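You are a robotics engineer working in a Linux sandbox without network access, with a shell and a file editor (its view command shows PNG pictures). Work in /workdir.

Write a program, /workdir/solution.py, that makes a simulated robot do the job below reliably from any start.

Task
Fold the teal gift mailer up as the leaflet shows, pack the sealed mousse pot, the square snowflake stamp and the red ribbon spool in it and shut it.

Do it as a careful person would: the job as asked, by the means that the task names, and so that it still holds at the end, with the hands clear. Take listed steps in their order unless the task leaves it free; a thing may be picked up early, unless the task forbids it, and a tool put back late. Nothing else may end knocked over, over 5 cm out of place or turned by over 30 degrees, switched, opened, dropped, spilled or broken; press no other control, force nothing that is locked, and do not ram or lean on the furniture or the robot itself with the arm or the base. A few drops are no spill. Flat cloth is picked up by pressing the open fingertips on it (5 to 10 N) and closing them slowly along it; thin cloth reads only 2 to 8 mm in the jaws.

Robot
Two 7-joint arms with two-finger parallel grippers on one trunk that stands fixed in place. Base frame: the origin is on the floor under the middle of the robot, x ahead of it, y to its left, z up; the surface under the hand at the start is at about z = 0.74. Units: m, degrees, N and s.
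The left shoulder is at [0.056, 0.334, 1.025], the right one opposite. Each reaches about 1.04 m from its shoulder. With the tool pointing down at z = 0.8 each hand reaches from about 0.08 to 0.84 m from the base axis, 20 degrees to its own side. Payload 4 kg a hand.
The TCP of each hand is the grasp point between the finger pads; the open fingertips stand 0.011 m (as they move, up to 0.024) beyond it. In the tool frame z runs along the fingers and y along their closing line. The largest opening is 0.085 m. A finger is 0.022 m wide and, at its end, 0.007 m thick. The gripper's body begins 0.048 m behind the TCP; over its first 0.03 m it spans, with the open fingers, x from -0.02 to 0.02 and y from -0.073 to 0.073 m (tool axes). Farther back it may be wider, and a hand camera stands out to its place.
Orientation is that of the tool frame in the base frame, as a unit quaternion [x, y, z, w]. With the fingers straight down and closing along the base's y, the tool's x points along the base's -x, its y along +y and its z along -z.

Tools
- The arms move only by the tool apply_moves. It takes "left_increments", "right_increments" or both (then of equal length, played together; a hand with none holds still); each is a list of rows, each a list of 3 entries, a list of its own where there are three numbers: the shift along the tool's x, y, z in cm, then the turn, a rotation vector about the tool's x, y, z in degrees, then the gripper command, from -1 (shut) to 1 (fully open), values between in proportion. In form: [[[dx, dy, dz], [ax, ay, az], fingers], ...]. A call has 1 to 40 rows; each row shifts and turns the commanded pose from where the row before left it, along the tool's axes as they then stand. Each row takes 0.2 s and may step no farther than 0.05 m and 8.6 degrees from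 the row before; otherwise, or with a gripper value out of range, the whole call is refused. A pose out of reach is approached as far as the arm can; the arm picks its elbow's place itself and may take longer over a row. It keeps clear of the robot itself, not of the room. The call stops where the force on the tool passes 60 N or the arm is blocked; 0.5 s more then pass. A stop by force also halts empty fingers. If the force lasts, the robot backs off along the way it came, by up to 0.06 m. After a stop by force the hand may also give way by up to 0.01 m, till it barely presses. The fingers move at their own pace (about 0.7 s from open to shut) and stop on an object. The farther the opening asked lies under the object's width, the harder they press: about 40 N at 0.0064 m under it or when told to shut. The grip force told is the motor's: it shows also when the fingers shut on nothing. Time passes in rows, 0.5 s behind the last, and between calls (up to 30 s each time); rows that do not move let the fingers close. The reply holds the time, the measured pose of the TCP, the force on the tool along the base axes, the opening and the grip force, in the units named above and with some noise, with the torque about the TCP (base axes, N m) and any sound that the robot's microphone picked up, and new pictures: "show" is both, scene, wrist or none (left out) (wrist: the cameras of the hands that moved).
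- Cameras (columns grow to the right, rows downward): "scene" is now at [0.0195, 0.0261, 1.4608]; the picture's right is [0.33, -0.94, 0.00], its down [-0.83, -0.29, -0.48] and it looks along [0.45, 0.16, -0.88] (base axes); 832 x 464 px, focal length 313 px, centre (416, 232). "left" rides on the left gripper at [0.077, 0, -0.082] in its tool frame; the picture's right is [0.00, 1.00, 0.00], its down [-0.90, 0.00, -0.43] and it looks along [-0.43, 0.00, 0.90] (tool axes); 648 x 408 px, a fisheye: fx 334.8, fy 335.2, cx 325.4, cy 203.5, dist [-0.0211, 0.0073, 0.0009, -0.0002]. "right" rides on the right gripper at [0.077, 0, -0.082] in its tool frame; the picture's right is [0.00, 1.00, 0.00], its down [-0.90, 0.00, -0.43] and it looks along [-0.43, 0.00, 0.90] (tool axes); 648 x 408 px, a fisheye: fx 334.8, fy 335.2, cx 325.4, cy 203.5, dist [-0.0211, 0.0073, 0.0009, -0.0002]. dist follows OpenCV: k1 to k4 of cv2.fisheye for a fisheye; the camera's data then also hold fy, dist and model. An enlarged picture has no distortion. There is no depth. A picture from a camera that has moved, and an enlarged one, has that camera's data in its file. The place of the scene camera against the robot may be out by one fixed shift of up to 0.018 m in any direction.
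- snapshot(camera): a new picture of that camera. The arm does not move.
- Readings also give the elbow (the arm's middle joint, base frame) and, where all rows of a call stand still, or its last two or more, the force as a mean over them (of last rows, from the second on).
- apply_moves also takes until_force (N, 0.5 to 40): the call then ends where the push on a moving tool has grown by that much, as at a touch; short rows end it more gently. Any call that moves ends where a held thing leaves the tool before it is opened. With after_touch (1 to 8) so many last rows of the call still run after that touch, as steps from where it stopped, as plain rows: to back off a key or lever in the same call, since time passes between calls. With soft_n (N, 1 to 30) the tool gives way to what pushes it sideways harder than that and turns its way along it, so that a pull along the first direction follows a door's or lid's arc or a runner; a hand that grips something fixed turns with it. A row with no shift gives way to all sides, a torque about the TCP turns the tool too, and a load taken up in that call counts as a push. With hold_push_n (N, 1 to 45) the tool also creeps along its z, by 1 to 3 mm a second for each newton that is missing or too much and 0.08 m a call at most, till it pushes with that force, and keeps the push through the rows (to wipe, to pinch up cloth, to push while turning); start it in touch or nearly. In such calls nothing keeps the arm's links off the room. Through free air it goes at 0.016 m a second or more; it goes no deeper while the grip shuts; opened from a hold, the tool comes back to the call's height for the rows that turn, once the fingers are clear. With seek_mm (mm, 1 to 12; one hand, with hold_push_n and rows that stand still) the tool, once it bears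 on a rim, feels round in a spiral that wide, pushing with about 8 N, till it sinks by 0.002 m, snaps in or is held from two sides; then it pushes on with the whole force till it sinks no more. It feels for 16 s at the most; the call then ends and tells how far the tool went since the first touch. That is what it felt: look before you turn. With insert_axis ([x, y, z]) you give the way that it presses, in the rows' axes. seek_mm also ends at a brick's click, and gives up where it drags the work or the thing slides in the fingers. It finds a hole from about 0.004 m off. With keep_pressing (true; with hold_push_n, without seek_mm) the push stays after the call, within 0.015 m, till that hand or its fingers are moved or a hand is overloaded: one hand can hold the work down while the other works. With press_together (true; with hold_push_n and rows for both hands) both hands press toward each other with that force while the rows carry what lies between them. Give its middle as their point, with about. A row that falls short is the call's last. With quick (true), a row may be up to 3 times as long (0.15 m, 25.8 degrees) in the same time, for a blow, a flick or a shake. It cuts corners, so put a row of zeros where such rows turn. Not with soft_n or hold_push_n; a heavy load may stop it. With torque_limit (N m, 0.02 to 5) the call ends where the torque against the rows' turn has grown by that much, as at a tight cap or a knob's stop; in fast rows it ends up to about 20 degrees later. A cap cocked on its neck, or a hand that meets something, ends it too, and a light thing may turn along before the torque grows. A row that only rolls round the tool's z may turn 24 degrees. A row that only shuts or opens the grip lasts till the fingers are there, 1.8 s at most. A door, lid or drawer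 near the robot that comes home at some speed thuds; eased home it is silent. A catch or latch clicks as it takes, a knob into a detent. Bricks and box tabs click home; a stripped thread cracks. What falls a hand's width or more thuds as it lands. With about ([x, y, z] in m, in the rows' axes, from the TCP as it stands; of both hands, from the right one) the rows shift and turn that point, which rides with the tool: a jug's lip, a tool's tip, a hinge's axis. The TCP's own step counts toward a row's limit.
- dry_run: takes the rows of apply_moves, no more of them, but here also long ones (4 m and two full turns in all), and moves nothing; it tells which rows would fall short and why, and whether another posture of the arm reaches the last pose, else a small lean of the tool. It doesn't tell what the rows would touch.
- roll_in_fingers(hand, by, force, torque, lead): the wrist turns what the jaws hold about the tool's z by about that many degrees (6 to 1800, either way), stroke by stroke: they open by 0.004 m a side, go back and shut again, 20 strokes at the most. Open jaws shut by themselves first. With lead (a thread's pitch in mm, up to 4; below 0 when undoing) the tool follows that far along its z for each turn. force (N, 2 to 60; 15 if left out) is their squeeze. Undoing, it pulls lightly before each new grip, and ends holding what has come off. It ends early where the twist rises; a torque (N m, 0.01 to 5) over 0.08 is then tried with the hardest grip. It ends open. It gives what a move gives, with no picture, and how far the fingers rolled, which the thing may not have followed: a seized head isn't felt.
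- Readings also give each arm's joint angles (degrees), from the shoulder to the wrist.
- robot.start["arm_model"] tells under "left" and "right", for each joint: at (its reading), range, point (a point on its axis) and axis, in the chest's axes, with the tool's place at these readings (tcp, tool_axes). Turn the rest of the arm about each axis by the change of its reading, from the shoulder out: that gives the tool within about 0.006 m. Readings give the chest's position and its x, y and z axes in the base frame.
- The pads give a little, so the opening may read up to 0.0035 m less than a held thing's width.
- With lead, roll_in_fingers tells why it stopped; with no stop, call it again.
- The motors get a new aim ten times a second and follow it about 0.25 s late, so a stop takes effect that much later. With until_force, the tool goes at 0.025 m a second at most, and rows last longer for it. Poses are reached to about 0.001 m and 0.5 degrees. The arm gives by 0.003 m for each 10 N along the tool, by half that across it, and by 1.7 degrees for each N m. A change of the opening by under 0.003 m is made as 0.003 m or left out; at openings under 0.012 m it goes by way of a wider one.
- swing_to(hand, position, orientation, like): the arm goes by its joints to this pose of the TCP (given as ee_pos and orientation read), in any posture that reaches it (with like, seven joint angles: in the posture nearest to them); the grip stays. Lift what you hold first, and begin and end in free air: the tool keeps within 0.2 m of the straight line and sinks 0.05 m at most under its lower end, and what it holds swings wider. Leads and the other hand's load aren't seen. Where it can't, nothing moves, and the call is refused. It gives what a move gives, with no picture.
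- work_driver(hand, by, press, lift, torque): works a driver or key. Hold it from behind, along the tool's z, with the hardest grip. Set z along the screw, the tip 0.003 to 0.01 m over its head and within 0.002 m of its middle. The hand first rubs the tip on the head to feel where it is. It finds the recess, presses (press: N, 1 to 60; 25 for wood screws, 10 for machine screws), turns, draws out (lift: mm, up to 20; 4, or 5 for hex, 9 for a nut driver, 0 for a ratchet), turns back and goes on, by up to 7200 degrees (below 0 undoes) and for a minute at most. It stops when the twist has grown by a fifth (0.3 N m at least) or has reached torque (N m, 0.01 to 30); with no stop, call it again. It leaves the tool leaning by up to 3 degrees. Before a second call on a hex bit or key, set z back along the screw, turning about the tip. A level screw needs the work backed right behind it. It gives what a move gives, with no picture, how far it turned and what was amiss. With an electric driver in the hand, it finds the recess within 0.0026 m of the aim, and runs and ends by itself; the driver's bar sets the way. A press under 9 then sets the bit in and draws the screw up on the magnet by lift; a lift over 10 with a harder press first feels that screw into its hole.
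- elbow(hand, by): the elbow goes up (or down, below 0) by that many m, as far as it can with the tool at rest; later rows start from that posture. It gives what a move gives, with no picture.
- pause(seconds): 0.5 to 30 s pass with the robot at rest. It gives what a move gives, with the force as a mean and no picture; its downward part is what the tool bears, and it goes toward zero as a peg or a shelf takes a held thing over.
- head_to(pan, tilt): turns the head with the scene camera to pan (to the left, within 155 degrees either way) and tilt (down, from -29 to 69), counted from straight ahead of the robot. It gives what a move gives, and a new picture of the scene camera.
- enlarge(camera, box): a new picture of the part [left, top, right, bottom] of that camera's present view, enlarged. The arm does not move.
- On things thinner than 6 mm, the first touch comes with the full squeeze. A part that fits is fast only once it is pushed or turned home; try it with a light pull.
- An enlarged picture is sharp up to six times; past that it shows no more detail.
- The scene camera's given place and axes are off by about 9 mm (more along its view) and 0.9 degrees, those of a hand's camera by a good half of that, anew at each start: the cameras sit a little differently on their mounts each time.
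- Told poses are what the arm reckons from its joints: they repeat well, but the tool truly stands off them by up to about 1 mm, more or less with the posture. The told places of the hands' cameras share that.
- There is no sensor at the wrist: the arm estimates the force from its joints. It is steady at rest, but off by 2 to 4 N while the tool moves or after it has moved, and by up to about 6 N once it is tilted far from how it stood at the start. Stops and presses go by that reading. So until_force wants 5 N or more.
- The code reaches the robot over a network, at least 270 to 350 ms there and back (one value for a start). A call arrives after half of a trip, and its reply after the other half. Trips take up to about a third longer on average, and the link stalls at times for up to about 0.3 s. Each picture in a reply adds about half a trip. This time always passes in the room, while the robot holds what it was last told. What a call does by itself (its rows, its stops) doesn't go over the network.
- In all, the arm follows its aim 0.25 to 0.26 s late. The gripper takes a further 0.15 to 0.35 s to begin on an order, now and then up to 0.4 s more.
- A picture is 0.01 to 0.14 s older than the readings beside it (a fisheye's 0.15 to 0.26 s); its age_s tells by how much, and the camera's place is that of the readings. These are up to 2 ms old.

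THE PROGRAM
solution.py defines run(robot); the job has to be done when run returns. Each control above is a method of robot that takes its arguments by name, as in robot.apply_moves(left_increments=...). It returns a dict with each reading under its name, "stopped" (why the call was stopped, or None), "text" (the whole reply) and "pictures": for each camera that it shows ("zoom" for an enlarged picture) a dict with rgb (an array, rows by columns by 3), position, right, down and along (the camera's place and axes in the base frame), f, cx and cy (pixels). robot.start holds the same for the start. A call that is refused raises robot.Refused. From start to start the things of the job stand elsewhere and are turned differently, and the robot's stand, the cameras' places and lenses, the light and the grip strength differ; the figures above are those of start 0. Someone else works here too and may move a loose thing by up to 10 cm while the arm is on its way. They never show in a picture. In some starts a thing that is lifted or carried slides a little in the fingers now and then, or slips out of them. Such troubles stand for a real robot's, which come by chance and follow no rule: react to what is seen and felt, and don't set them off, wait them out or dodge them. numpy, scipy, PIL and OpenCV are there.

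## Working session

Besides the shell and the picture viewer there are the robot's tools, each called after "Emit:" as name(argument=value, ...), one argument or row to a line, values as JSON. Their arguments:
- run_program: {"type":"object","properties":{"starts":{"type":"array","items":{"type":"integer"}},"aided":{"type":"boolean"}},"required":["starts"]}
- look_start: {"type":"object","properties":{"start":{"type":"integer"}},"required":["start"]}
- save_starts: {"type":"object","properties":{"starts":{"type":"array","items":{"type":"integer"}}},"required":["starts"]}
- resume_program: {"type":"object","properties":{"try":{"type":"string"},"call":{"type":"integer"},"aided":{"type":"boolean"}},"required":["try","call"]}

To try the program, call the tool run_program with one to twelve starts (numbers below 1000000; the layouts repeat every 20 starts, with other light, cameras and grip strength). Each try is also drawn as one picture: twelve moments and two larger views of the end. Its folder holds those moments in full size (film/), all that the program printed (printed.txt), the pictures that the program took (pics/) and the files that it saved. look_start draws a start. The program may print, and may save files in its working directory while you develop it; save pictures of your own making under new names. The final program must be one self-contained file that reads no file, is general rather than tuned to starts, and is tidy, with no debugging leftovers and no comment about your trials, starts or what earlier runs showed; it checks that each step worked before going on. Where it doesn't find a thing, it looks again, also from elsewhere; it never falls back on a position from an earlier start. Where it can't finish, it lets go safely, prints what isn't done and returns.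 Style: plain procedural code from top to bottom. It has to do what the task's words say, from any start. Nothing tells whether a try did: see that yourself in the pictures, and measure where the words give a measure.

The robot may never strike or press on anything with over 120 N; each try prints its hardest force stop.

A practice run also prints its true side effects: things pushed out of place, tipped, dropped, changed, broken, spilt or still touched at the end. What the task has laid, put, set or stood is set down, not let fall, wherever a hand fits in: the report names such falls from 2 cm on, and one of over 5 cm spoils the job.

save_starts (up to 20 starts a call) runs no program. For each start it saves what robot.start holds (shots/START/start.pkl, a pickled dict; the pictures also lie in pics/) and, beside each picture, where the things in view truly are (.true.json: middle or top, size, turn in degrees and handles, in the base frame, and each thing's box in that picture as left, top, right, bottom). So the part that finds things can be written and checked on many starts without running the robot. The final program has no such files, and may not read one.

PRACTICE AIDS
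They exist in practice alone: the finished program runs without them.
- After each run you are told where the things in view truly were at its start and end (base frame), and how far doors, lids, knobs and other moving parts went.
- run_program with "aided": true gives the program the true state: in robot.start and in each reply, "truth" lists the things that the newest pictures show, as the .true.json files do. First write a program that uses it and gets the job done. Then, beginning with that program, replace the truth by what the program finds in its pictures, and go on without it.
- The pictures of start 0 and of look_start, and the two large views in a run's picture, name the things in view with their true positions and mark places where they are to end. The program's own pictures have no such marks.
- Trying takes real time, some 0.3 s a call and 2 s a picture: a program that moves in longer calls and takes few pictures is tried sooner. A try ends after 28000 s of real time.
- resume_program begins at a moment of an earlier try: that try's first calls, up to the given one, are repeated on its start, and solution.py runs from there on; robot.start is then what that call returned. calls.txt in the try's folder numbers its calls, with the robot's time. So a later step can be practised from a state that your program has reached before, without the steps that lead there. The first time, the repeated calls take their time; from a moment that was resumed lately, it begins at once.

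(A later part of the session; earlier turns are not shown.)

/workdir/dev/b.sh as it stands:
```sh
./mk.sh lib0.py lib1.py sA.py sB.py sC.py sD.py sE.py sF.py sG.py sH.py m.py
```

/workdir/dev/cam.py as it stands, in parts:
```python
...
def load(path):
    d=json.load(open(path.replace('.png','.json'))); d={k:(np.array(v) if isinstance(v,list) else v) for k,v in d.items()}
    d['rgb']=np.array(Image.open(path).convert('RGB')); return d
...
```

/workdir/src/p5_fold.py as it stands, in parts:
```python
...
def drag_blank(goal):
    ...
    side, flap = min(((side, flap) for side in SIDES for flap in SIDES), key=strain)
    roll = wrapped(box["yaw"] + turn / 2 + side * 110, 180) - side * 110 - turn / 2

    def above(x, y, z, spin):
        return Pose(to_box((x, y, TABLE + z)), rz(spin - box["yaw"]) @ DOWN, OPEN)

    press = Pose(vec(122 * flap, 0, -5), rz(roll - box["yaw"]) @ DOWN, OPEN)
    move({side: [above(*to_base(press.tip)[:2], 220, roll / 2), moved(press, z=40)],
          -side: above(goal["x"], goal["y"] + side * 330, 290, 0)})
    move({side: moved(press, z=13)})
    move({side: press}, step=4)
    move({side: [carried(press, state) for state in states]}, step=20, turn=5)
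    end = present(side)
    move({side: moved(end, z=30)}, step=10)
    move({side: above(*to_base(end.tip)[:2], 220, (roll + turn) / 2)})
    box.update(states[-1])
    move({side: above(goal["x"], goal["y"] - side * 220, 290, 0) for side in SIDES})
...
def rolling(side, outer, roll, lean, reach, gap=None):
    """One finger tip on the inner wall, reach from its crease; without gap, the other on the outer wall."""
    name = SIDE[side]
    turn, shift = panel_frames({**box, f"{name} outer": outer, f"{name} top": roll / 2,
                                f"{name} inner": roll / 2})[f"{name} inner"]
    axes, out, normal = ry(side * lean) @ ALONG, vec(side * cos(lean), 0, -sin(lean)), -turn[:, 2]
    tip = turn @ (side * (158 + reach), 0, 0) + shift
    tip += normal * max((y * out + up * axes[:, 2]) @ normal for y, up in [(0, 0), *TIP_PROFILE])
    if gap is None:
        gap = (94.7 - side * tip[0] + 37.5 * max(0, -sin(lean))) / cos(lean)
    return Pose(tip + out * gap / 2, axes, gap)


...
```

```bash
cd /workdir/src; cat -n p6_pack.py; cat p7_run.py; cat dbg.py; cat fake.py; cat b.sh
```

```text
     1	
     2	
     3	# ---------------------------------------------------------------- packing
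     4	
     5	# name: (place in the box, lean of the hand toward the robot, its tilt to the side)
     6	SEATS = {POT: ((0, 24), 18, 0), STAMP: ((-46, -17), 0, 10), SPOOL: ((46, -16), 0, -10)}
     7	
     8	
     9	def packed(name):
    10	    return name in items and np.all(np.abs(to_box(items[name][0])[:2] - SEATS[name][0]) < 15)
    11	
    12	
    13	def pack(name):
    14	    (x, y), lean, tilt = SEATS[name]
    15	    width = SIZES[name][0]
    16	    middle, turn = items[name]
    17	
    18	    def grasp(z, gap):
    19	        spin = wrapped(turn - box["yaw"], 90) if name == STAMP else 0
    20	        return Pose(vec(*to_box(middle)[:2], 11 + z), rz(spin) @ rx(lean) @ ALONG, gap)
    21	
    22	    move({1: [parked(1), grasp(110, OPEN), grasp(60, OPEN)]})
    23	    seen = find_item(photo(1), name, middle, 130)
    24	    if seen:
    25	        middle, turn = seen
    26	    move({1: grasp(40, width + 22)})
    27	    move({1: grasp(0, width + 22)}, step=15)
    28	    move({1: grasp(0, width - 3)})
    29	    wait(0.5)
    30	    seat = Pose(vec(x, y, 13 + width / 2 * abs(sin(tilt))), ry(tilt) @ rx(lean) @ ALONG, width - 3)
    31	    move({1: [grasp(85, width - 3), moved(seat, y=-10, z=85), moved(seat, z=55)]}, step=30, holding=True)
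    32	    move({1: moved(seat, z=8)}, step=15, holding=True)
    33	    move({1: seat}, step=3)
    34	    move({1: opened(seat, width + 8)})
    35	    move({1: [opened(pose, width + 8) for pose in (moved(seat, z=40), moved(seat, y=-10, z=100))]}, step=20)
    36	    move({1: opened(present(1), OPEN)})
    37	    seen = find_item(photo(1), name, to_base((x, y, 0)), 130)
    38	    if seen:
    39	        items[name] = seen
    40	    move({1: parked(1, OPEN)})
    41	    look()
    42	
    43	
    44	# ---------------------------------------------------------------- the lid
    45	
    46	def fold_tuck(most):
    47	    """Fold the tuck flap while the left hand holds the lid."""
    48	    def push(angle):
    49	        axes = ry(33) @ rx(np.interp(angle, (30, 150), (-8, 12))) @ ALONG
    50	        return behind("tuck", -5, 224 + np.interp(angle, (0, 90, 150), (32, 36, 32)), axes, {"tuck": angle})
    51	
    52	    grip = turned(Pose(vec(-64, 56.5, 103), ry(-65) @ ACROSS[-1], 30), rx(box["back"] - 90), vec(0, 56.5, CARD / 2))
    53	    start = push(-25)
    54	    approach({-1: [backed(grip, 130), backed(grip, 90)], 1: [moved(start, 150, -10, 60), moved(start, z=40)]})
    55	    move({-1: grip, 1: start}, step=15)
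    56	    move({-1: opened(grip, 0)})
    57	    move({1: [push(angle) for angle in (0, 20, 40, *range(60, most, 15), most)]}, step=12)
    58	    wait(7)
    59	    move({1: [*(push(angle) for angle in range(most - 15, 65, -15)), push(65), moved(push(65), 0, -20, 30)]}, step=15)
    60	    move({-1: grip})
    61	    move({-1: backed(grip, 130), 1: moved(push(65), 150, -40, 50)})
    62	    look({"tuck": 80, "lid": 0})
    63	
    64	
    65	def fold_wing(side, effort):
    66	    """Fold a wing of the lid while the other hand holds the front wall."""
    67	    wing, most = f"{SIDE[side]} wing", 178 + 6 * effort
    68	
    69	    def push(angle):
    70	        axes = rz(side * np.interp(angle, (30, 150), (10, -14))) @ ry(side * 68) @ ACROSS[side]
    71	        return behind(wing, side * (82 + np.interp(angle, (0, 90, 150), (31, 34, 31))), 178, axes, {wing: angle})
    72	
    73	    start, grip = push(-25), backed(at_front(-side, 89, 20), 8)
    74	    approach({side: [moved(start, side * 70, -10, 40), moved(start, side * 35, 0, 10)],
    75	              -side: [parked(-side), backed(grip, 62)]})
    76	    move({side: start, -side: grip}, step=15)
    77	    move({-side: opened(grip, 0)})
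    78	    move({-side: moved(opened(grip, 0), z=-3)})
    79	    move({side: [push(angle) for angle in (0, 20, 40, *range(60, most, 15), most)]}, step=12)
    80	    wait(5)
    81	    move({side: [*(push(angle) for angle in range(150, 59, -15)), moved(push(60), side * 50, 0, 20)]}, step=15)
    82	    move({-side: grip})
    83	    move({-side: [backed(grip, 62), parked(-side, 20)], side: moved(push(60), side * 90, 0, 60)})
    84	    look({wing: 91})
    85	
    86	
    87	def astride_lid(angle, reach, gap, lean=0):
    88	    """The rear finger tip on the lid, reach from its crease; the other finger is before the tuck flap."""
    89	    turn, shift = panel_frames({**box, "back": 90.5, "lid": angle})["lid"]
    90	    return Pose(turn @ (0, 114.6 + reach, 0) + shift - rx(lean) @ (0, gap / 2, 0), rx(lean) @ ACROSS[-1], gap)
    91	
    92	
    93	def shut_lid(effort):
    94	    """Bring the lid forward, squeeze the tuck flap in behind the front wall and press the lid down."""
    95	    def stop(gap):
    96	        return touching((0, -57.75 - gap, 22), (0, -1, 0), rz(-30) @ ry(58) @ ALONG)
    97	
    98	    def forward(angle):
    99	        return astride_lid(angle, np.interp(angle, (0, 30, 55), (80, 74, 60)), 80)
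   100	
   101	    first = min(box["lid"], 50) - 5
   102	    approach({-1: [moved(forward(first), -100, -10, 80), moved(forward(first), z=60)],
   103	              1: [parked(1), moved(stop(20), 70, 0, 90), moved(stop(15), 20, 0, 20)]})
   104	    move({-1: forward(first), 1: [stop(8), stop(0)]}, step=8)
   105	    move({-1: [forward(angle) for angle in np.linspace(first, 55, 8)]}, step=8)
   106	    move({1: [moved(stop(15), 20), moved(stop(20), 130, 20, 60)]})
   107	    narrow = 48.5 - effort
   108	    for gap in (70, 60, narrow):
   109	        move({-1: astride_lid(55, 60, gap)})
   110	    move({-1: [astride_lid(angle, 60, narrow, angle - 55) for angle in (58, 61, 64, 67, 70)]}, step=5)
   111	    for gap in (62, 72, 84):
   112	        move({-1: astride_lid(70, 60, gap, 15)})
   113	    move({-1: [astride_lid(angle, 60, 84, 15) for angle in (75, 80, 85, 90, 96)]}, step=4)
   114	    wait(3)
   115	    move({-1: astride_lid(80, 60, 84, 15)}, step=6)
   116	    move({-1: moved(astride_lid(80, 60, 84, 15), z=90), 1: parked(1)})
   117	    look({"lid": 90, "tuck": 90})


# ---------------------------------------------------------------- the job

EAR_IN = 86


def until(done, action, what, tries=4):
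    """Repeat a step, with more effort each time, until the pictures show it done."""
    for effort in range(tries):
        if done():
            return
        try:
            action(effort)
        except Interrupted as reason:
            print(f"{what}: {reason}")
            raise Unfinished(what)
    if not done():
        raise Unfinished(what)


def walled(side):
    name = SIDE[side]
    return box[f"{name} outer"] > 84 and box[f"{name} top"] + box[f"{name} inner"] > 165


def do_job():
    goal = work_place(survey())
    until(lambda: not off_place(goal, 12, 4), lambda _: drag_blank(goal), "turning the blank", tries=7)
    calibrate()
    until(lambda: box["front"] > 70, raise_front, "the front wall")
    until(lambda: box["back"] > 68, raise_back, "the back wall")
    goal["x"] = max(goal["x"], 520)
    until(lambda: not off_place(goal, 10, 4), lambda _: shift_box(goal), "placing the mailer")
    for side in SIDES:
        until(lambda: min(box[f"{SIDE[side]} front ear"], box[f"{SIDE[side]} back ear"]) >= EAR_IN,
              lambda effort: fold_ears(side, effort), "the ears")
    if min(box["front"], box["back"]) < 76:
        stand_walls()
    for side in SIDES:
        until(lambda: walled(side), lambda effort: fold_side(side, effort), "the side walls")
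    for name in SIZES:
        until(lambda: packed(name), lambda _: pack(name), f"packing the {name}")
    until(lambda: box["tuck"] > 72, lambda effort: fold_tuck(146 + 10 * effort), "the tuck flap")
    for side in SIDES:
        until(lambda: box[f"{SIDE[side]} wing"] > 86, lambda effort: fold_wing(side, effort), "the wings")
    until(lambda: box["lid"] > 86, shut_lid, "shutting the lid")


def run(the_robot):
    global robot
    robot = the_robot
    readings.update(robot.start)
    for side in SIDES:
        aims[side], gaps[side] = measured(side), float(reading(side, "gripper_width")) * 1000
    try:
        do_job()
    except (Unfinished, Interrupted) as reason:
        print(f"Not done: {reason}")


# ======== dev only
import pickle, sys, os, inspect
np.set_printoptions(precision=1, suppress=True, linewidth=200)
TRUTH = {}; LOG = []; NCALL = [0]
CHEAT = True
TN = {"front wall": "front", "back wall": "back", "tuck flap": "tuck", "lid": "lid"}
for _n in SIDE.values(): TN.update({f"{_n} front ear": f"{_n} front ear", f"{_n} back ear": f"{_n} back ear", f"{_n} outer wall": f"{_n} outer", f"{_n} wall top": f"{_n} top", f"{_n} inner wall": f"{_n} inner", f"{_n} lid wing": f"{_n} wing"})
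ITN = {POT: "sealed mousse pot", STAMP: "square snowflake stamp", SPOOL: "red ribbon spool"}
def ab(n): return {"front": "F", "back": "B", "tuck": "T"}.get(n) or (n[0].upper() + "".join(w[0] for w in n.split()[1:]) if " " in n else n)
def note(r):
    for t in r.get("truth") or []: TRUTH[t["name"].replace("teal gift mailer ", "")] = dict(t, at=r.get("t", readings.get("t")))
_call = call
def call(tool, **k):
    NCALL[0] += 1; r = _call(tool, **k); note(r)
    if tool == "apply_moves":
        if r["stopped"]: print("  !stop", NCALL[0], r["stopped"][:90])
        for l in r["text"].splitlines():
            if "heard" in l or "short" in l: print("  ", NCALL[0], l[:150])
    if TRACE and tool in ("apply_moves", "pause") and any(f.function in TRACE for f in inspect.stack()[:8]): trace(k)
    return r
TRACE = (); WAS = {}
def true_state():
    m = TRUTH["teal gift mailer"]; c = np.array(m["centre"][:2]) * 1000; R = rz(m["yaw"])[:2, :2]
    A, b = [[1, 0, 0], [0, 1, 0], [0, 0, 100]], [0, 0, 0]
    for n, l in {"front wall": (0, -56.5), "back wall": (0, 56.5), "left outer wall": (-93.2, 0), "right outer wall": (93.2, 0)}.items():
        if n in TRUTH and TRUTH[n]["at"] == m["at"]:
            v = R @ l; A += [[1, 0, -v[1]], [0, 1, v[0]]]; b += list(np.array(TRUTH[n]["pivot"][:2]) * 1000 - c - v)
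    d = np.linalg.lstsq(np.array(A, float), np.array(b), rcond=None)[0]
    s = dict(x=c[0] + d[0], y=c[1] + d[1], yaw=m["yaw"] + np.degrees(d[2]))
    s.update({TN[n]: t["now"] for n, t in TRUTH.items() if n in TN and t["at"] >= readings["t"] - 1.5})
    return s
def changes():
    s = true_state(); out = [f"{ab(k)}={v:.0f}" for k, v in s.items() if abs(v - WAS.get(k, 0)) > 1.6]
    WAS.update({k: v for k, v in s.items() if abs(v - WAS.get(k, 0)) > 1.6}); return " ".join(out)
def trace(k):
    out = f"  {NCALL[0]}"
    for s in SIDES:
        if f"{SIDE[s]}_increments" in k:
            p, R = measured(s); w = float(reading(s, "gripper_width")) * 1000
            out += f" {SIDE[s][0]}{to_box(p + R[:, 2] * beyond_tcp(w)).round()} F{(reading(s, 'force') @ rz(box['yaw'])).round()} w{w:.1f}/{float(reading(s, 'grip_force')):.0f}".replace(". ", " ").replace(".]", "]")
    print(re.sub(" +", " ", out), "|", changes() if TRUTH else "")
def packv(v): return {k: (cv2.imencode(".png", v["raw"])[1] if k == "raw" else v[k]) for k in ("raw", "side", "position", "right", "down", "along", "f", "fy", "cx", "cy", "dist")}
_view_of = view_of
SHOT = []
def view_of(side, picture):
    v = _view_of(side, picture); SHOT.append(packv(dict(v, raw=picture["rgb"]))); return v
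def log(kind, **k):
    LOG.append(dict(kind=kind, call=NCALL[0], t=readings["t"], views=list(SHOT), box=dict(box), mounts=dict(mounts), room=dict(room), items=dict(items), truth=true_state() if TRUTH else None,
                    titems={n: TRUTH.get(t) for n, t in ITN.items()}, aims=dict(aims), gaps=dict(gaps), q={s: reading(s, "joint angles") for s in SIDES}, **k)); SHOT.clear()
def errs():
    if not TRUTH: return " ".join(f"{ab(k)}={v:.0f}" for k, v in box.items() if abs(v) > 3)
    s = true_state()
    return changes() + f" err[{box['x'] - s['x']:.1f} {box['y'] - s['y']:.1f} {wrapped(box['yaw'] - s['yaw']):.1f}] " + " ".join(f"{ab(k)}{box[k] - v:+.0f}" for k, v in s.items() if k in FOLDS and abs(box[k] - v) > 3.5)
def stage(): return next((f.function for f in inspect.stack()[2:] if f.function not in ("look", "<lambda>", "approach", "locate")), "")
_locate = locate
def locate(views, changed=()):
    prior = dict(box); ok = _locate(views, changed)
    print(f"[{NCALL[0]} t{readings['t']:.0f}] {stage()} {'' if ok else 'FAILED'}", errs())
    if CHEAT and TRUTH:
        s = true_state(); est = dict(box); box.update(prior); box.update(s); ok = True
    log("look", prior=prior, changed=list(changed), stage=stage()); return ok
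_approach = approach
def approach(ways, *a, **k):
    try: return _approach(ways, *a, **k)
    finally: log("approach", stage=stage())
_find_blank = find_blank
def find_blank(views):
    s, q = _find_blank(views); keep = dict(box); box.update(s); print(f"[{NCALL[0]} t{readings['t']:.0f}] blank {q:.2f}", errs()); log("blank"); box.update(keep); return s, q
_calibrate = calibrate
def calibrate():
    _calibrate(); print("calibrated", errs(), mounts[1], mounts[-1]); log("calibrate")
_find_item = find_item
def find_item(view, name, around, radius):
    r = _find_item(view, name, around, radius)
    if radius < 300:
        t = TRUTH.get(ITN[name])
        print("  ", name[:5], r and (r[0] - np.array(t["centre"]) * 1000 if t else r[0])[:2], r and t and name == STAMP and wrapped(r[1] - t["yaw"], 90) or "", t and (to_box(np.array(t["centre"]) * 1000), t["tilt"])); log("item", name=name, around=around)
        if CHEAT and t: return np.array(t["centre"]) * 1000, t["yaw"]
    return r
_work_place = work_place
def work_place(c):
    g = _work_place(c); print("edge", room["edge"], "goal", g["x"], g["y"], {k[:5]: v[0][:2] for k, v in items.items()}); return g
_run = run
def run(r):
    note(r.start); readings.update(r.start)
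    try: _run(r)
    finally: pickle.dump(LOG, open("log.pkl", "wb"))
"""kinematic stand-in: python3 fake.py x y yaw [gx gy]; checks IK, hand-hand and hand-card clearances"""
import sys, glob, traceback, numpy as np
sys.path.insert(0, "/workdir/dev"); import geo, kin
from scipy.spatial.transform import Rotation as Rot
G = {}
for f in sorted(glob.glob("/workdir/src/p[0-7]_*.py")): exec(compile(open(f).read(), f, "exec"), G)
A = [float(v) for v in sys.argv[1:] if v[0] != "@"]; OPT = [v[1:] for v in sys.argv[1:] if v[0] == "@"]; box = G["box"]
GN = {n: (n if " " not in n else n[0].upper() + {"front ear": "fear", "back ear": "bear"}.get(n.split(" ", 1)[1], n.split(" ", 1)[1])) for n in G["FOLDS"]}
BUSY = dict(drag_blank="base outer top inner", shift_box="front", raise_front="front base fear", raise_back="back lid wing tuck bear base outer top inner", fold_ears="fear bear base", stand_walls="front wing base", fold_side="front outer top inner fear bear", pack="", fold_tuck="tuck lid wing", fold_wing="wing front", shut_lid="lid tuck wing front")
class Fake:
    class Refused(Exception): pass
    def __init__(s):
        s.t = 0; s.n = 0; s.q = dict(left=np.array([-42.2, 27.1, -71.6, 89.4, 25.9, 82.3, 148.9]), right=np.array([-1.0, 34.0, -40.3, 77.1, 21.7, 76.7, 140.7]))
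        s.p = {h: kin.fk(h, s.q[h]) for h in s.q}; s.w = dict(left=0.0853, right=0.0853); s.start = s.reply(); s.worst = {}
    def reply(s):
        r = dict(t=s.t, stopped=None, text="", pictures={})
        for h in s.q: r.update({h + "_ee_pos": list(s.p[h][0]), h + "_orientation": Rot.from_matrix(s.p[h][1]).as_quat(), h + "_force": np.zeros(3), h + "_gripper_width": s.w[h], h + "_grip_force": 10, h + "_elbow": kin.fk(h, s.q[h], True)[2][3], h + "_joint angles": s.q[h].round()})
        return r
    def pause(s, seconds): s.n += 1; s.t += seconds; return s.reply()
    def swing_to(s, hand, position, orientation, like):
        s.p[hand] = (np.array(position), Rot.from_quat(orientation).as_matrix()); s.q[hand], e = kin.ik(hand, *s.p[hand], like); return s.reply()
    def apply_moves(s, **k):
        s.n += 1; B = geo.Rz(box["yaw"]); c = np.array([box["x"], box["y"], 740]); bad = {}
        fr = [f for f in traceback.extract_stack() if f.filename.startswith("/workdir/src/p") and f.name not in ("move", "call", "approach", "<lambda>")][-1]
        ang = {GN[n]: box[n] for n in GN}; skip = [n for n in geo.PAN if any(n.endswith(b) for b in BUSY.get(fr.name, "").split())]
        rows = {h: k[h + "_increments"] for h in s.q if h + "_increments" in k}; N = len(next(iter(rows.values())))
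        for i in range(N):
            for h, rr in rows.items():
                d, a, g = rr[i]; p, R = s.p[h]; assert np.linalg.norm(d) <= 5 and np.linalg.norm(a) <= 8.6 and -1 <= g <= 1
                s.p[h] = (p + R @ np.array(d) / 100, R @ Rot.from_rotvec(np.radians(a)).as_matrix())
                s.w[h] += np.clip((g + 1) / 2 * 0.0853 - s.w[h], -0.024, 0.024) * (i > 0 or N == 1)
                s.q[h], e = kin.ik(h, *s.p[h], s.q[h], 10); P = kin.fk(h, s.q[h], True)[2]
                wr = np.linalg.norm(P[5] - P[1]) * 1000
                if e > 2e-3: bad[h + " IK"] = (i, round(e * 1000), s.q[h].round().tolist())
                elif not 255 < wr < 725: bad[h + " reach"] = (i, round(wr))
            if "ik" in OPT: continue
            Q = {h: (B.T @ (s.p[h][0] * 1000 + s.p[h][1][:, 2] * G["beyond_tcp"](s.w[h] * 1000) - c), B.T @ s.p[h][1], s.w[h] * 1000) for h in s.q}
            for h in rows:
                if Q[h][0][2] > 260 or fr.name == "drag_blank": continue
                for kk, v in geo.clear(ang, *Q[h], lim=3, skip=skip).items():
                    if kk.startswith(("pad", "fol")) and kk.endswith("table"): continue
                    if v < bad.get(h + " " + kk, (0, 99))[1]: bad[h + " " + kk] = (i, v)
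            if np.linalg.norm(Q["left"][0] - Q["right"][0]) < 300:
                d = geo.between(Q["left"], Q["right"])
                if d < bad.get("hands", (0, 15))[1]: bad["hands"] = (i, d)
        for h, rr in rows.items(): s.w[h] = (rr[-1][2] + 1) / 2 * 0.0853
        s.t += N * 0.2 + 0.9
        if bad: print(f"!! {fr.name}:{fr.lineno} ({N} rows): {bad}")
        return s.reply()
def survey():
    _ = G["find_blank"]; G["find_blank"] = lambda v: (dict(box, x=A[0], y=A[1], yaw=A[2]), 1); r = _survey(); G["find_blank"] = lambda v: (dict(box), 1); return r
_survey = G["survey"]; gx, gy = A[3:5] or (450, 140); G["room"]["edge"] = gx - 170
G["items"].update({G["POT"]: (np.array([gx - 80, gy - 300, 752.]), 0), G["STAMP"]: (np.array([gx, gy - 310, 752.]), 30), G["SPOOL"]: (np.array([gx + 130, gy - 290, 752.]), 0)})
G.update(survey=survey, photo=lambda s: None, map_room=lambda v: None, note_items=lambda v: None, locate=lambda *a: True, fit_edges=lambda v, s, *a, **k: (dict(s), 1), approach=lambda w: G["move"](w),
         work_place=lambda c: dict(box, x=gx, y=gy, yaw=-90), find_item=lambda v, n, a, r: (a, G["items"][n][1]))
rob = Fake(); G["run"](rob); print("calls", rob.n, "time", round(rob.t))
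# sh b.sh [extra files]  -> dev build ; sh b.sh final -> clean build
cd /workdir/src
if [ "$1" = final ]; then cat p[0-7]_*.py > ../solution.py; else cat p[0-7]_*.py dbg.py "$@" > ../solution.py; fi
```

View /workdir/start0/pics/000_scene.png

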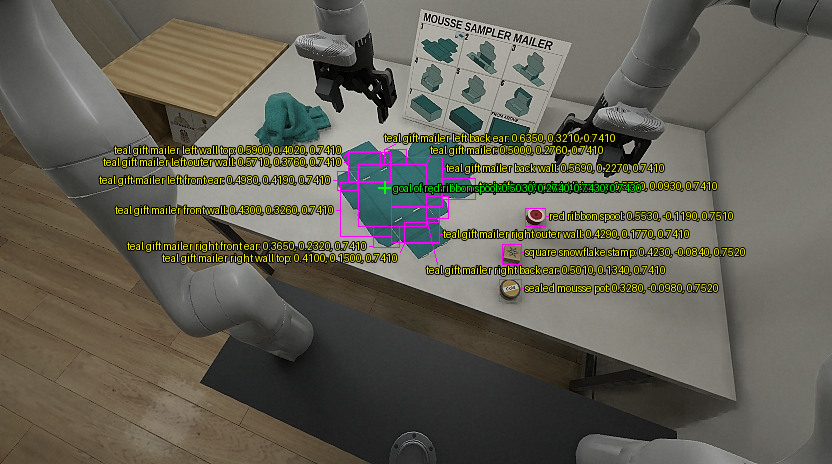

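```bash
cd /workdir; ls runs | tr '\n' ' '; ls runs/042_start7; cat dev/geo.py; cat dev/kin.py
```

```text
002_start0 003_start7 004_start7 005_start7 006_start7 007_start7 008_start7 009_start7 010_start7 011_start7 012_start7 013_start7 014_start7 015_start7 016_start1 017_start7 018_start7 019_start7 020_start7 021_start7 022_start7 023_start7 024_start7 025_start7 026_start7 027_start7 028_start7 029_start7 030_start7 031_start7 032_start7 033_start7 034_start7 035_start7 036_start7 037_start7 038_start7 039_start7 040_start7 041_start7 042_start7 calls.txt
film
film.png
pics
printed.txt
solution.py
"""offline clearance checker; everything in mm, box frame"""
import numpy as np, cv2
from scipy.spatial.transform import Rotation as Rot
from scipy.spatial import cKDTree
from scipy.ndimage import distance_transform_edt, map_coordinates
def Rz(d): return Rot.from_euler("z", d, degrees=True).as_matrix()
def Rx(d): return Rot.from_euler("x", d, degrees=True).as_matrix()
def Ry(d): return Rot.from_euler("y", d, degrees=True).as_matrix()
DOWN = np.diag([-1.0, 1.0, -1.0])
def mir(p, sx=1, sy=1): return [(x * sx, y * sy) for x, y in p]
def sym(p): return p + mir(p[::-1], -1)
EAR = [(90, 59.6), (139, 59.6), (142.5, 63.6), (142.5, 96), (118.5, 110), (90, 111.5)]
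WING = [(82, 117), (88, 118), (100, 125), (112, 136), (121, 149), (128, 163), (132, 180), (132, 199), (82, 217)]
PAN = {"base": (None, None, None, sym([(93.2, -56.5), (93.2, 56.5)])),
       "front": ("base", (0, -56.5), (0, -1), sym([(91, -56.5), (91, -115.2), (10.5, -115.2), (7.4, -107.8), (0.1, -104.7)])),
       "back": ("base", (0, 56.5), (0, 1), sym([(91, 56.5), (91, 114.6)])),
       "lid": ("back", (0, 114.6), (0, 1), sym([(82.2, 114.6), (82.2, 224)])),
       "tuck": ("lid", (0, 224), (0, 1), sym([(77, 224), (77, 252.4), (75.3, 260.8), (70.6, 268), (63.4, 272.7), (55, 274.4)]))}
for s, n in ((1, "R"), (-1, "L")):
    PAN[n + "fear"] = ("front", (90 * s, 0), (s, 0), mir(EAR, s, -1))
    PAN[n + "bear"] = ("back", (90 * s, 0), (s, 0), mir(EAR, s, 1))
    PAN[n + "outer"] = ("base", (93.2 * s, 0), (s, 0), mir([(93.2, -57.6), (151.2, -57.6), (151.2, 57.6), (93.2, 57.6)], s))
    PAN[n + "top"] = (n + "outer", (151.2 * s, 0), (s, 0), mir([(151.2, -53.4), (158, -53.4), (158, 53.4), (151.2, 53.4)], s))
    PAN[n + "inner"] = (n + "top", (158 * s, 0), (s, 0), mir([(158, -53.4), (214.2, -50.6), (214.2, -40), (217.4, -39), (217.4, -20), (214.2, -19), (214.2, 19), (217.4, 20), (217.4, 39), (214.2, 40), (214.2, 50.6), (158, 53.4)], s))
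    PAN[n + "wing"] = ("lid", (82 * s, 0), (s, 0), mir(WING, s))
def frames(ang):
    F = {}
    for n, (par, h, d, _) in PAN.items():
        if par is None: F[n] = (np.eye(3), np.zeros(3)); continue
        a = ang.get(n, ang.get(n[1:], ang.get(n[2:], 0)))
        h = np.r_[h, 1.25]; R = Rot.from_rotvec(np.cross(np.r_[d, 0], [0, 0, 1]) * np.radians(a)).as_matrix()
        F[n] = (F[par][0] @ R, F[par][0] @ (h - R @ h) + F[par][1])
    return F
def pt(ang, n, x, y, z=1.25): R, t = frames(ang)[n]; return R @ [x, y, z] + t
SDF = {}
for n, v in PAN.items():
    im = np.zeros((1400, 1400), np.uint8); cv2.fillPoly(im, [np.round((np.array(v[3]) + 350) * 2).astype(np.int32)], 1)
    SDF[n] = (distance_transform_edt(1 - im) / 2).astype(np.float32)
def boxpts(x0, x1, y0, y1, z0, z1, d=3):
    g = [np.linspace(a, b, int(np.ceil(abs(b - a) / d)) + 1) for a, b in ((x0, x1), (y0, y1), (z0, z1))]
    X = np.stack(np.meshgrid(*g, indexing="ij"), -1); m = np.ones(X.shape[:3], bool); m[1:-1, 1:-1, 1:-1] = False
    return X[m]
def link(a, b, r, hx):
    a, b = np.array(a), np.array(b); L = np.linalg.norm(b - a); u = (b - a) / L; v = np.array([-u[1], u[0]])
    q = boxpts(-hx, hx, -r, r, 0, L); out = [np.c_[q[:, 0], a + q[:, 1:2] * v + q[:, 2:3] * u]]
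    for c in (a, b):
        for t in np.arange(0, 6.28, 0.5): out.append(np.array([[x, c[0] + r * np.cos(t), c[1] + r * np.sin(t)] for x in np.linspace(-hx, hx, 9)]))
    return np.vstack(out)
_G = {}
def gripper(w):
    """points by part, origin at the middle of the finger tips, tool axes"""
    w = round(w)
    if w in _G: return _G[w]
    ly = 37 - (85.3 - w) / 2; L = np.array([ly, np.sqrt(57.5 ** 2 - ly * ly)]); A = np.array([13.2, 60.9]); K = A + L; tipz = K[1] + 44.5
    t = np.arctan2(37, 44) - np.arctan2(L[0], L[1]); D = np.array([30.6, 54.9])
    C = D + np.array([[np.cos(t), -np.sin(t)], [np.sin(t), np.cos(t)]]) @ [31.5, -3.76]; Fo = K + [18, -6.5]
    pad = np.vstack([boxpts(-11, 11, w / 2, w / 2 + 6.5, tipz - 37.5, tipz, 1.5)])
    fol = np.vstack([boxpts(-11, 11, w / 2 + 6.5, w / 2 + 13, tipz - 38, tipz - 7, 2), link(K, Fo, 6, 14), link(K + [0, 10], Fo, 4, 13)])
    kn = np.vstack([link(A, K, 6, 19.5), link(Fo, C, 6, 8), link(D, C, 6, 12)])
    th = np.linspace(0, 6.28, 70); cyl = np.array([[38 * np.cos(a), 38 * np.sin(a), z] for a in th for z in np.arange(-10, 42, 3)] + [[46 * np.cos(a), 46 * np.sin(a), z] for a in th for z in np.arange(-200, -10, 5)])
    body = np.vstack([cyl, boxpts(-22, 22, -42, 42, 35, 62), boxpts(-20, 20, -20, 20, 60, 73), boxpts(-56, -34, -17, 17, 12.5, 54.5)])
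    cam = np.vstack([boxpts(62, 92, -20, 20, 27.5, 62.5), boxpts(38, 80, -45, 45, -37.5, 2.5), boxpts(36, 70, -15, 15, 0, 30)])
    two = lambda p: np.vstack([p, p * [1, -1, 1]])
    _G[w] = {k: v - [0, 0, tipz] for k, v in dict(padP=pad, padM=pad * [1, -1, 1], fol=two(fol), knuckle=two(kn), body=body, cam=cam).items()}
    return _G[w]
def clear(ang, p, R, w, lim=8, skip=()):
    F = frames(ang); out = {}
    for part, q in gripper(w).items():
        X = q @ R.T + p
        if X[:, 2].min() < lim and not part.startswith("pad"): out[part + "/table"] = X[:, 2].min()
        for n, (Rp, t) in F.items():
            if n in skip: continue
            Y = (X - t) @ Rp; dz = np.abs(Y[:, 2] - 1.25) - 1.25; m = dz < lim
            if not m.any(): continue
            d2 = map_coordinates(SDF[n], [(Y[m, 1] + 350) * 2, (Y[m, 0] + 350) * 2], order=1, mode="nearest")
            d = np.where(d2 > 0, np.hypot(d2, np.maximum(dz[m], 0)), dz[m]).min()
            if d < lim: out[part + "/" + n] = d
    return {k: round(float(v), 1) for k, v in out.items()}
def between(a, b):
    A = np.vstack(list(gripper(a[2]).values())) @ a[1].T + a[0]; B = np.vstack(list(gripper(b[2]).values())) @ b[1].T + b[0]
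    return round(float(cKDTree(A[::2]).query(B[::2])[0].min()), 1)
def draw(ang, hands, views=((0, 0), (90, 0), (0, 90), (30, 30)), sc=1.1, size=460):
    F = frames(ang); ims = []
    for az, el in views:
        V = Rx(el - 90) @ Rz(-az); im = np.full((size, size, 3), 255, np.uint8)
        pr = lambda X: np.round(np.c_[size / 2 + sc * (X @ V.T)[:, 0], size * 0.8 - sc * (X @ V.T)[:, 1] - (size * 0.2 if el > 60 else 0)]).astype(np.int32)
        for (p, R, w), col in zip(hands, ((200, 120, 120), (120, 120, 220))):
            for u, v in pr(np.vstack(list(gripper(w).values())) @ R.T + p):
                if 0 <= u < size and 0 <= v < size: im[v, u] = col
        for n, v in PAN.items():
            X = np.c_[v[3], np.full(len(v[3]), 1.25)] @ F[n][0].T + F[n][1]; cv2.polylines(im, [pr(X)], True, (0, 110, 0), 1, cv2.LINE_AA)
        ims.append(im)
    return np.hstack(ims)
if False:
    a = dict(front=84, back=140)
    h = (np.array([-130, -25, 2.5]), Ry(-40) @ DOWN, 0); h2 = (np.array([30, 20, 40]), Rx(-30) @ Rz(-90) @ DOWN, 0)
    print(clear(a, *h), clear(a, *h2), between(h, h2)); cv2.imwrite("/tmp/g.png", draw(a, [h, h2]))
import numpy as np, pickle
from scipy.spatial.transform import Rotation as Rot
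from scipy.optimize import least_squares
MODEL = pickle.load(open('/workdir/shots/0/start.pkl','rb'))['arm_model']
CHEST = np.array([0,0,1.0248])
def rotm(a,t):
    K=np.array([[0,-a[2],a[1]],[a[2],0,-a[0]],[-a[1],a[0],0]]); return np.eye(3)+np.sin(t)*K+(1-np.cos(t))*K@K
def fk(h,q,full=False):
    m=MODEL[h]; R=np.eye(3); t=CHEST.copy(); pts=[]; axs=[]
    for i in range(7):
        a=np.array(m['axis'][i]); a=a/np.linalg.norm(a); p=np.array(m['point'][i])
        pts.append(R@p+t); axs.append(R@a)
        Ri=rotm(a,np.radians(q[i]-m['at'][i])); t=t+R@(p-Ri@p); R=R@Ri
    P=R@np.array(m['tcp'])+t; T=R@np.array(m['tool_axes']).T
    return (P,T,np.array(pts),np.array(axs)) if full else (P,T)
LO=np.array([-175,-126,-175,2,-175,-117,-175.]); HI=np.array([175,126,175,145,175,117,175.])
def ik(h,p,R,q0,iters=60):
    q=np.array(q0,float)
    for it in range(iters):
        P,T,pts,axs=fk(h,q,True)
        e=np.r_[p-P,0.3*Rot.from_matrix(R@T.T).as_rotvec()]
        J=np.r_[np.cross(axs,P-pts).T,0.3*axs.T]
        dq=J.T@np.linalg.solve(J@J.T+1e-4*np.eye(6),e)
        q=np.clip(q+np.degrees(dq)*min(1,0.4/(np.abs(dq).max()+1e-9)),LO,HI)
        if np.linalg.norm(e)<1e-4: break
    return q,np.linalg.norm(e)
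def margin(q): return np.min(np.minimum(q-LO,HI-q))
def best(h,p,R,n=40,seed=0):
    rng=np.random.default_rng(seed); out=[]
    for i in range(n):
        q0=np.array([rng.uniform(-90,60),rng.uniform(10,90),rng.uniform(-120,60),rng.uniform(40,110),rng.uniform(-90,90),rng.uniform(20,100),rng.uniform(-170,170)])
        q,e=ik(h,p,R,q0)
        if e<1e-3:
            el=fk(h,q,True)[2][3]; out.append((margin(q),q,el))
    return out
if __name__=='__main__':
    np.set_printoptions(precision=3,suppress=True)
    print(fk('left',[-25.0, 114.9, -156.1, 112.9, 83.9, 117.2, 175.5],True)[::2])
    print(fk('right',[-12.5, 65.8, -95.5, 95.3, 65.3, 92.7, 175.1]))
    for h in ('left','right'): print(fk(h,np.zeros(7),True))
```

```bash
cd /workdir/src; time python3 fake.py 424 186 -78 450 140 @ik 2>&1 | cut -c1-220; cat t_map.py; python3 - <<'E'
import json,glob
for i in range(20):
    t=json.load(open(glob.glob(f'/workdir/shots/{i}/pics/*scene.true.json')[0])) if glob.glob(f'/workdir/shots/{i}/pics/*scene.true.json') else None
    if t is None:
        print(glob.glob(f'/workdir/shots/{i}/*')); break
    th = t if isinstance(t,list) else t.get('things',t)
    d={x['name']:x for x in th}
    m=d['teal gift mailer']
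    print(i,[round(v*1000) for v in m['centre'][:2]],m['yaw'],[(n[:8],[round(v*1000) for v in d[n]['centre'][:2]]) for n in d if 'mailer' not in n])
E
```

```text
!! drag_blank:49 (10 rows): {'left IK': (4, 6, [-61.0, 27.0, -64.0, 88.0, 24.0, 80.0, 175.0])}
!! fold_ears:179 (11 rows): {'left IK': (9, 4, [-44.0, 87.0, -78.0, 60.0, 35.0, 81.0, 175.0])}
!! fold_side:285 (15 rows): {'left reach': (2, 253)}
!! fold_wing:74 (23 rows): {'left IK': (7, 3, [-13.0, 63.0, 25.0, 50.0, 120.0, -117.0, -24.0])}
calls 226 time 544
import pickle, json, time
for f in ("p0_model.py","p1_motion.py","p2_vision.py","p3_see.py"): exec(open(f).read())
np.set_printoptions(precision=1,suppress=True,linewidth=160)
ims=[]
for s in range(20):
    st=pickle.load(open(f'../shots/{s}/start.pkl','rb'))
    T={t['name']:t for k in ('scene','left','right') for t in json.load(open(f'../shots/{s}/pics/000_{k}.true.json'))['things']}
    m=T['teal gift mailer']
    for k in mounts: mounts[k]=np.zeros(6)
    room['edge']=0; items.clear()
    views=[view_of(k,st['pictures'][SIDE[k]]) for k in SIDES]
    t=time.time(); new,q=find_blank(views); box.update(new); d=map_room(views); note_items(views)
    out=[]
    for n,tn in ((POT,'sealed mousse pot'),(STAMP,'square snowflake stamp'),(SPOOL,'red ribbon spool')):
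        out.append(((items[n][0]-np.array(T[tn]['centre'])*1000)[:2].round(0).tolist(), wrapped(items[n][1]-T[tn]['yaw'],90) if n==STAMP else '') if n in items else None)
    print(s,round(q,2),np.array([new['x']-m['centre'][0]*1000,new['y']-m['centre'][1]*1000,wrapped(new['yaw']-m['yaw'])]),room['edge'],out,round(time.time()-t,1))
0 [500, 276] -126.0 [('sealed m', [328, -98]), ('square s', [423, -84]), ('red ribb', [553, -119])]
1 [477, 113] -18.0 [('sealed m', [419, -167]), ('square s', [518, -159]), ('red ribb', [594, -163])]
2 [398, 166] -51.0 [('sealed m', [337, -79]), ('square s', [409, -92]), ('red ribb', [493, -96])]
3 [549, 65] 54.0 [('sealed m', [375, -148]), ('square s', [524, -180]), ('red ribb', [617, -166])]
4 [537, 106] 63.0 [('sealed m', [439, -212]), ('square s', [561, -214]), ('red ribb', [638, -191])]
5 [573, 252] -111.0 [('sealed m', [481, -153]), ('square s', [564, -190]), ('red ribb', [675, -157])]
6 [499, 122] -29.0 [('sealed m', [356, -190]), ('square s', [468, -211]), ('red ribb', [553, -211])]
7 [424, 186] -78.0 [('sealed m', [374, -161]), ('square s', [442, -169]), ('red ribb', [557, -130])]
8 [453, 334] -105.0 [('sealed m', [356, -72]), ('square s', [431, -74]), ('red ribb', [567, -25])]
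9 [539, 168] -63.0 [('sealed m', [478, -111]), ('square s', [556, -85]), ('red ribb', [670, -139])]
10 [451, 38] 6.0 [('sealed m', [349, -223]), ('square s', [437, -209]), ('red ribb', [523, -212])]
11 [501, 80] -137.0 [('sealed m', [426, -239]), ('square s', [538, -203]), ('red ribb', [670, -240])]
12 [478, 118] -38.0 [('sealed m', [327, -160]), ('square s', [433, -162]), ('red ribb', [527, -169])]
13 [546, 172] -111.0 [('sealed m', [402, -159]), ('square s', [515, -174]), ('red ribb', [616, -179])]
14 [602, 146] 7.0 [('sealed m', [437, -157]), ('square s', [551, -127]), ('red ribb', [651, -160])]
15 [403, 125] -99.0 [('sealed m', [315, -146]), ('square s', [387, -130]), ('red ribb', [484, -128])]
16 [406, 155] -37.0 [('sealed m', [303, -138]), ('square s', [420, -102]), ('red ribb', [490, -114])]
17 [428, 195] -52.0 [('sealed m', [288, -94]), ('square s', [369, -135]), ('red ribb', [497, -89])]
18 [537, -12] -1.0 [('sealed m', [427, -268]), ('square s', [543, -261]), ('red ribb', [619, -286])]
19 [446, 167] -26.0 [('sealed m', [327, -142]), ('square s', [400, -86]), ('red ribb', [516, -89])]
real	0m4.795s
user	0m4.391s
sys	0m0.423s
```

```bash
cd /workdir/dev; cat sB.py; cat sE.py; cd ../src; python3 fake.py 424 186 -78 450 140 2>&1 | grep -v press_tabs | cut -c1-250
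```

```text
def B_push(a, over, depth, tilt=18):
    R = Ry(np.interp(a, (55, 90), (0, 18))) @ Rx(tilt) @ YB(1)
    return hook((np.interp(a, (55, 90), (25, 55)), -56.5), (0, -1, 0), 58.7, a, R, depth, over)
def B_hold(): return on_card(0, 10, Ry(-27) @ Rx(-24) @ YA)
def stage_B():
    box_truth(); hold = B_hold(); start = B_push(0, -7, 1.2, 6)
    mv({-1: [up(hold, 80), up(hold, 12)], 1: [up(start, 80), up(start, 12)]}, w={1: W, -1: 0}, step=0.04, turn=8)
    mv({-1: [sink(hold, 17)], 1: [start]}, step=0.004); st("hold", 1, -1)
    mv({-1: [add(hold, (0, -7, -17))], 1: [B_push(0, 11, 1.2, 6)]}, step=0.003); st("in", 1, -1)
    mv({1: [B_push(a, 11, 1.2, 6) for a in range(4, 50, 4)]}, step=0.004); st("up", 1)
    mv({-1: [add(hold, (0, -2, -17))], 1: [B_push(48, -8, 0, 6), B_push(30, -8, 0), B_push(14, -8, 12)]}, step=0.01); st("rel", 1)
    for A in ((14, 20, 25, 30, 35, 40), (50, 60, 70, 80, 90), (100, 110, 120, 130, 141)):
        mv({1: [B_push(a, np.interp(a, (30, 60), (6, 3)), 12) for a in A]}, step=0.006 if A[0] < 45 else 0.01); st(A[-1], 1, -1)
    call("pause", seconds=5); st("dwell", 1)
    mv({1: [B_push(a, 0, 12) for a in (125, 110, 95, 80, 65)]}, step=0.015); st("let go", 1)
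    mv({1: [add(B_push(65, 0, 12), (20, -10, 70))], -1: [up(hold, 90)]}); boxst()
FING = np.array([(0, 0), (4, 0), (6.5, 2.5), (13, 7)], float)
def stand_walls():
    box_truth(); hold = D_hold(1); over = (hold[0] + [0, -15, 90], Ry(-17) @ Rx(5) @ YA); busy()
    R = Ry(25) @ Rx(-5) @ YA
    q = lambda a: face(dict(ANG, back=a), "Rwing", 102, 186, R)
    mv({1: [add(q(58), (100, -60, 0)), add(q(58), (90, 0, 0)), q(58)], -1: [over, up(hold, 12)]}, w={1: 0, -1: 0}, step=0.04, turn=8)
    mv({-1: [sink(hold, 10)]}, step=0.008); busy("Rwing", "lid", "tuck")
    mv({1: [q(a) for a in (70, 80, 90, 100)]}, step=0.015); st("back", 1)
    mv({1: [q(a) for a in (85, 70)] + [add(q(70), (90, 0, 0))]}, step=0.03); st("let go", 1); ANG["back"] = 80; busy()
    R = Ry(20) @ Rx(10) @ YA
    q = lambda a: face(dict(ANG, front=a), "front", 50, -101, R)
    mv({1: [parked(1), add(q(55), (40, -10, 60)), q(55)]}, step=0.04); busy("front")
    mv({1: [q(a) for a in (70, 80, 90, 98)]}, step=0.008); st("front", 1)
    mv({1: [q(a) for a in (85, 65)] + [add(q(65), (40, -10, 70))]}, step=0.02); st("let go", 1); ANG["front"] = 80; busy()
def E_roll(s, th, psi, lean, w, d=36):
    """inner finger on the inner wall's outer face"""
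    k = side(s); Rp, t = frames({k + "outer": th, k + "top": psi / 2, k + "inner": psi / 2})[k + "inner"]
    X = Rp @ [s * (158 + d), 0, 0] + t; n = -Rp[:, 2]; R = Ry(s * lean) @ YA
    out = np.array([s * cosd(lean), 0, -sind(lean)])
    X = X + n * max(-(-y * out - z * R[:, 2]) @ n for y, z in FING)
    if w is None: w = (94.7 - s * X[0]) / cosd(lean)
    return (X + out * w / 2, R, w / 1000)
def turned(q, R, about):
    about = np.array(about, float)
    return (about + R @ (q[0] - about), R @ q[1]) + tuple(q[2:])
def E_pinch(s, a, w, out=0):
    R = Ry(s * 22) @ YB(s)
    q = (np.array([s * 40.0, -56.5, 28]) - R[:, 2] * out, R, w)
    return turned(q, Rx(90 - a), (0, -56.5, 1.25))
def E_under(s, a, back=0, lean=40):
    rad = lambda t: np.array([s * cosd(t), 0, sind(t)])
    X = np.array([s * 93.2, 0, 0]) + 122 * rad(a) - 20 * rad(max(a, 90 - lean)) + [s * back, 0, 0]
    R = Ry(s * lean) @ YA
    return (X + 13 * rad(-lean) + 7 * R[:, 2], R, 0)
def sounds(r): return [l for l in r['text'].splitlines() if 'sound' in l or 'click' in l]
def stage_E(s):
    k = side(s); flap = (k + "outer", k + "top", k + "inner"); box_truth(); busy(); a0 = ANG["front"]
    start = E_under(s, 15, 25)
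    mv({-s: [E_pinch(-s, a0, 0.03, 110), E_pinch(-s, a0, 0.03, 50)], s: [up(start, 100), up(start, 40)]}, w={s: 0, -s: 0.03}, step=0.04, turn=8)
    mv({-s: [E_pinch(-s, a0, 0.03)], s: [start]}, step=0.015); busy("front")
    mv({-s: [E_pinch(-s, a0, 0)]}, w={-s: 0}); st("pinch", -s)
    hold = E_pinch(-s, 90, 0); busy("front", *flap)
    mv({-s: [up(turned(E_pinch(-s, a0 - 5, 0), Ry(-s * 4.5), hold[0]), 15)]}, step=0.006); st("raised", -s)
    mv({s: [E_under(s, 15)]}, step=0.01); st("under", s)
    mv({-s: [sink(hold, 3)]}, step=0.006); st("down", s, -s); ANG["front"] = 90
    for A in ((20, 30, 40), (50, 60, 70)):
        mv({s: [E_under(s, a) for a in A]}, step=0.012); st(A[-1], s, -s)
    mv({s: [E_roll(s, 65, 8, 35, 57, 44)]}, w={s: 0.057}, step=0.01); st("open", s)
    for A in (((80, 12), (91, 15)), ((91, 30), (91, 45), (91, 60)), ((91, 75), (91, 90))):
        mv({s: [E_roll(s, th, psi, 35, 57, np.interp(psi, (30, 90), (44, 36))) for th, psi in A]}, step=0.01); st(A[-1], s)
    for psi in (105, 120, 135, 150, 165, 180):
        q = E_roll(s, 90, psi, 35 * (180 - psi) / 90, None)
        r = mv({s: [q]}, w={s: q[2]}, step=0.003, turn=2); st(f"{psi} w={q[2]*1000:.1f}/{r[HAND[s]+'_gripper_width']} g={r[HAND[s]+'_grip_force']} {sounds(r)}", s)
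    r = mv({s: [q]}, w={s: 0.0075}); st(f"tight {r[HAND[s]+'_gripper_width']} g={r[HAND[s]+'_grip_force']} {sounds(r)}", s)
    if not sounds(r):
        R = Rx(48) @ YA; w = 0.0135; busy("front", *flap, k + "fear", k + "bear")
        r = mv({s: [(np.array([s * 89.6, 0, 24]), YA, w)]}, w={s: w}); st(f"loose {sounds(r)}", s)
        mv({s: [(np.array([s * 89.6, 37, 27]), R, w)]}, step=0.005, turn=5); w = 0.0085
        mv({s: [(np.array([s * 89.8, 37, 27]), R, w)]}, w={s: w})
        for z in (21, 15, 12, 9, 6, 3):
            r = mv({s: [(np.array([s * 89.8, 37, z]), R, w)]}, step=0.003); st(f"down {z} {sounds(r)}", s)
            if sounds(r): break
    leave_wall(s)
def leave_wall(s):
    q = here(s); p = q[0].copy(); p[2] = 26; q = (p, q[1], 0.03)
    mv({s: [q], -s: [E_pinch(-s, 90, 0.03)]}, w={s: 0.03, -s: 0.03})
    mv({s: [add(q, -q[1][:, 2] * 30 + [0, 0, 50]), parked(s)], -s: [E_pinch(-s, 90, 0.03, 70), parked(-s)]}); st("left"); boxst()
!! drag_blank:49 (10 rows): {'left IK': (4, 6, [-61.0, 27.0, -64.0, 88.0, 24.0, 80.0, 175.0])}
!! raise_front:114 (7 rows): {'hands': (6, 11.6)}
!! raise_front:115 (16 rows): {'hands': (14, 2.2)}
!! raise_front:116 (4 rows): {'hands': (0, 13.2)}
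!! fold_ears:179 (11 rows): {'left IK': (9, 4, [-44.0, 87.0, -78.0, 60.0, 35.0, 81.0, 175.0])}
!! fold_side:280 (4 rows): {'hands': (3, 14.4)}
!! fold_side:274 (17 rows): {'left body/Lwing': (16, 1.6)}
!! fold_side:280 (5 rows): {'left body/Lwing': (4, 1.5)}
!! fold_side:280 (6 rows): {'left body/Lwing': (0, 1.5), 'left body/lid': (5, 3.0)}
!! fold_side:280 (8 rows): {'left body/lid': (6, 1.6), 'left body/Lwing': (0, 1.6), 'left body/tuck': (3, 2.2)}
!! fold_side:280 (4 rows): {'left body/lid': (3, 1.4), 'left body/tuck': (0, 2.2), 'left body/Lwing': (2, 1.5), 'hands': (3, 14.5)}
!! fold_side:280 (2 rows): {'left body/lid': (0, 1.4), 'left body/tuck': (0, 2.2), 'left body/Lwing': (0, 1.5)}
!! fold_side:280 (3 rows): {'left body/lid': (0, 1.4), 'left body/tuck': (0, 2.2), 'left body/Lwing': (0, 1.4)}
!! fold_side:280 (2 rows): {'left body/lid': (0, 1.4), 'left body/tuck': (0, 2.3), 'left body/Lwing': (0, 1.4)}
!! fold_side:285 (15 rows): {'left reach': (2, 253)}
!! pack:34 (1 rows): {'right fol/Rinner': (0, 2.0)}
!! pack:35 (6 rows): {'right fol/Rinner': (0, 2.0)}
!! fold_wing:79 (16 rows): {'right fol/lid': (15, 0.9)}
!! fold_wing:74 (23 rows): {'left IK': (7, 3, [-13.0, 63.0, 25.0, 50.0, 120.0, -117.0, -24.0])}
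!! fold_wing:79 (16 rows): {'left fol/lid': (15, 0.9)}
calls 226 time 544
```

```bash
cd /workdir/src; python3 - <<'E'
import re
s=open('p5_fold.py').read()
s=s.replace('-side: above(goal["x"], goal["y"] + side * 330, 290, 0)})','-side: above(goal["x"], goal["y"] + side * 330, 290, side * 20)})')
s=s.replace('tip = turn @ (side * (158 + reach), 0, 0) + shift','tip = turn @ (side * (158 + reach), -4, 0) + shift')
open('p5_fold.py','w').write(s)
E
echo 'TRACE=()' > /tmp/x.py; sh b.sh /tmp/x.py; python3 -c "import ast;ast.parse(open('/workdir/solution.py').read())"
```

```text
(no output)
```

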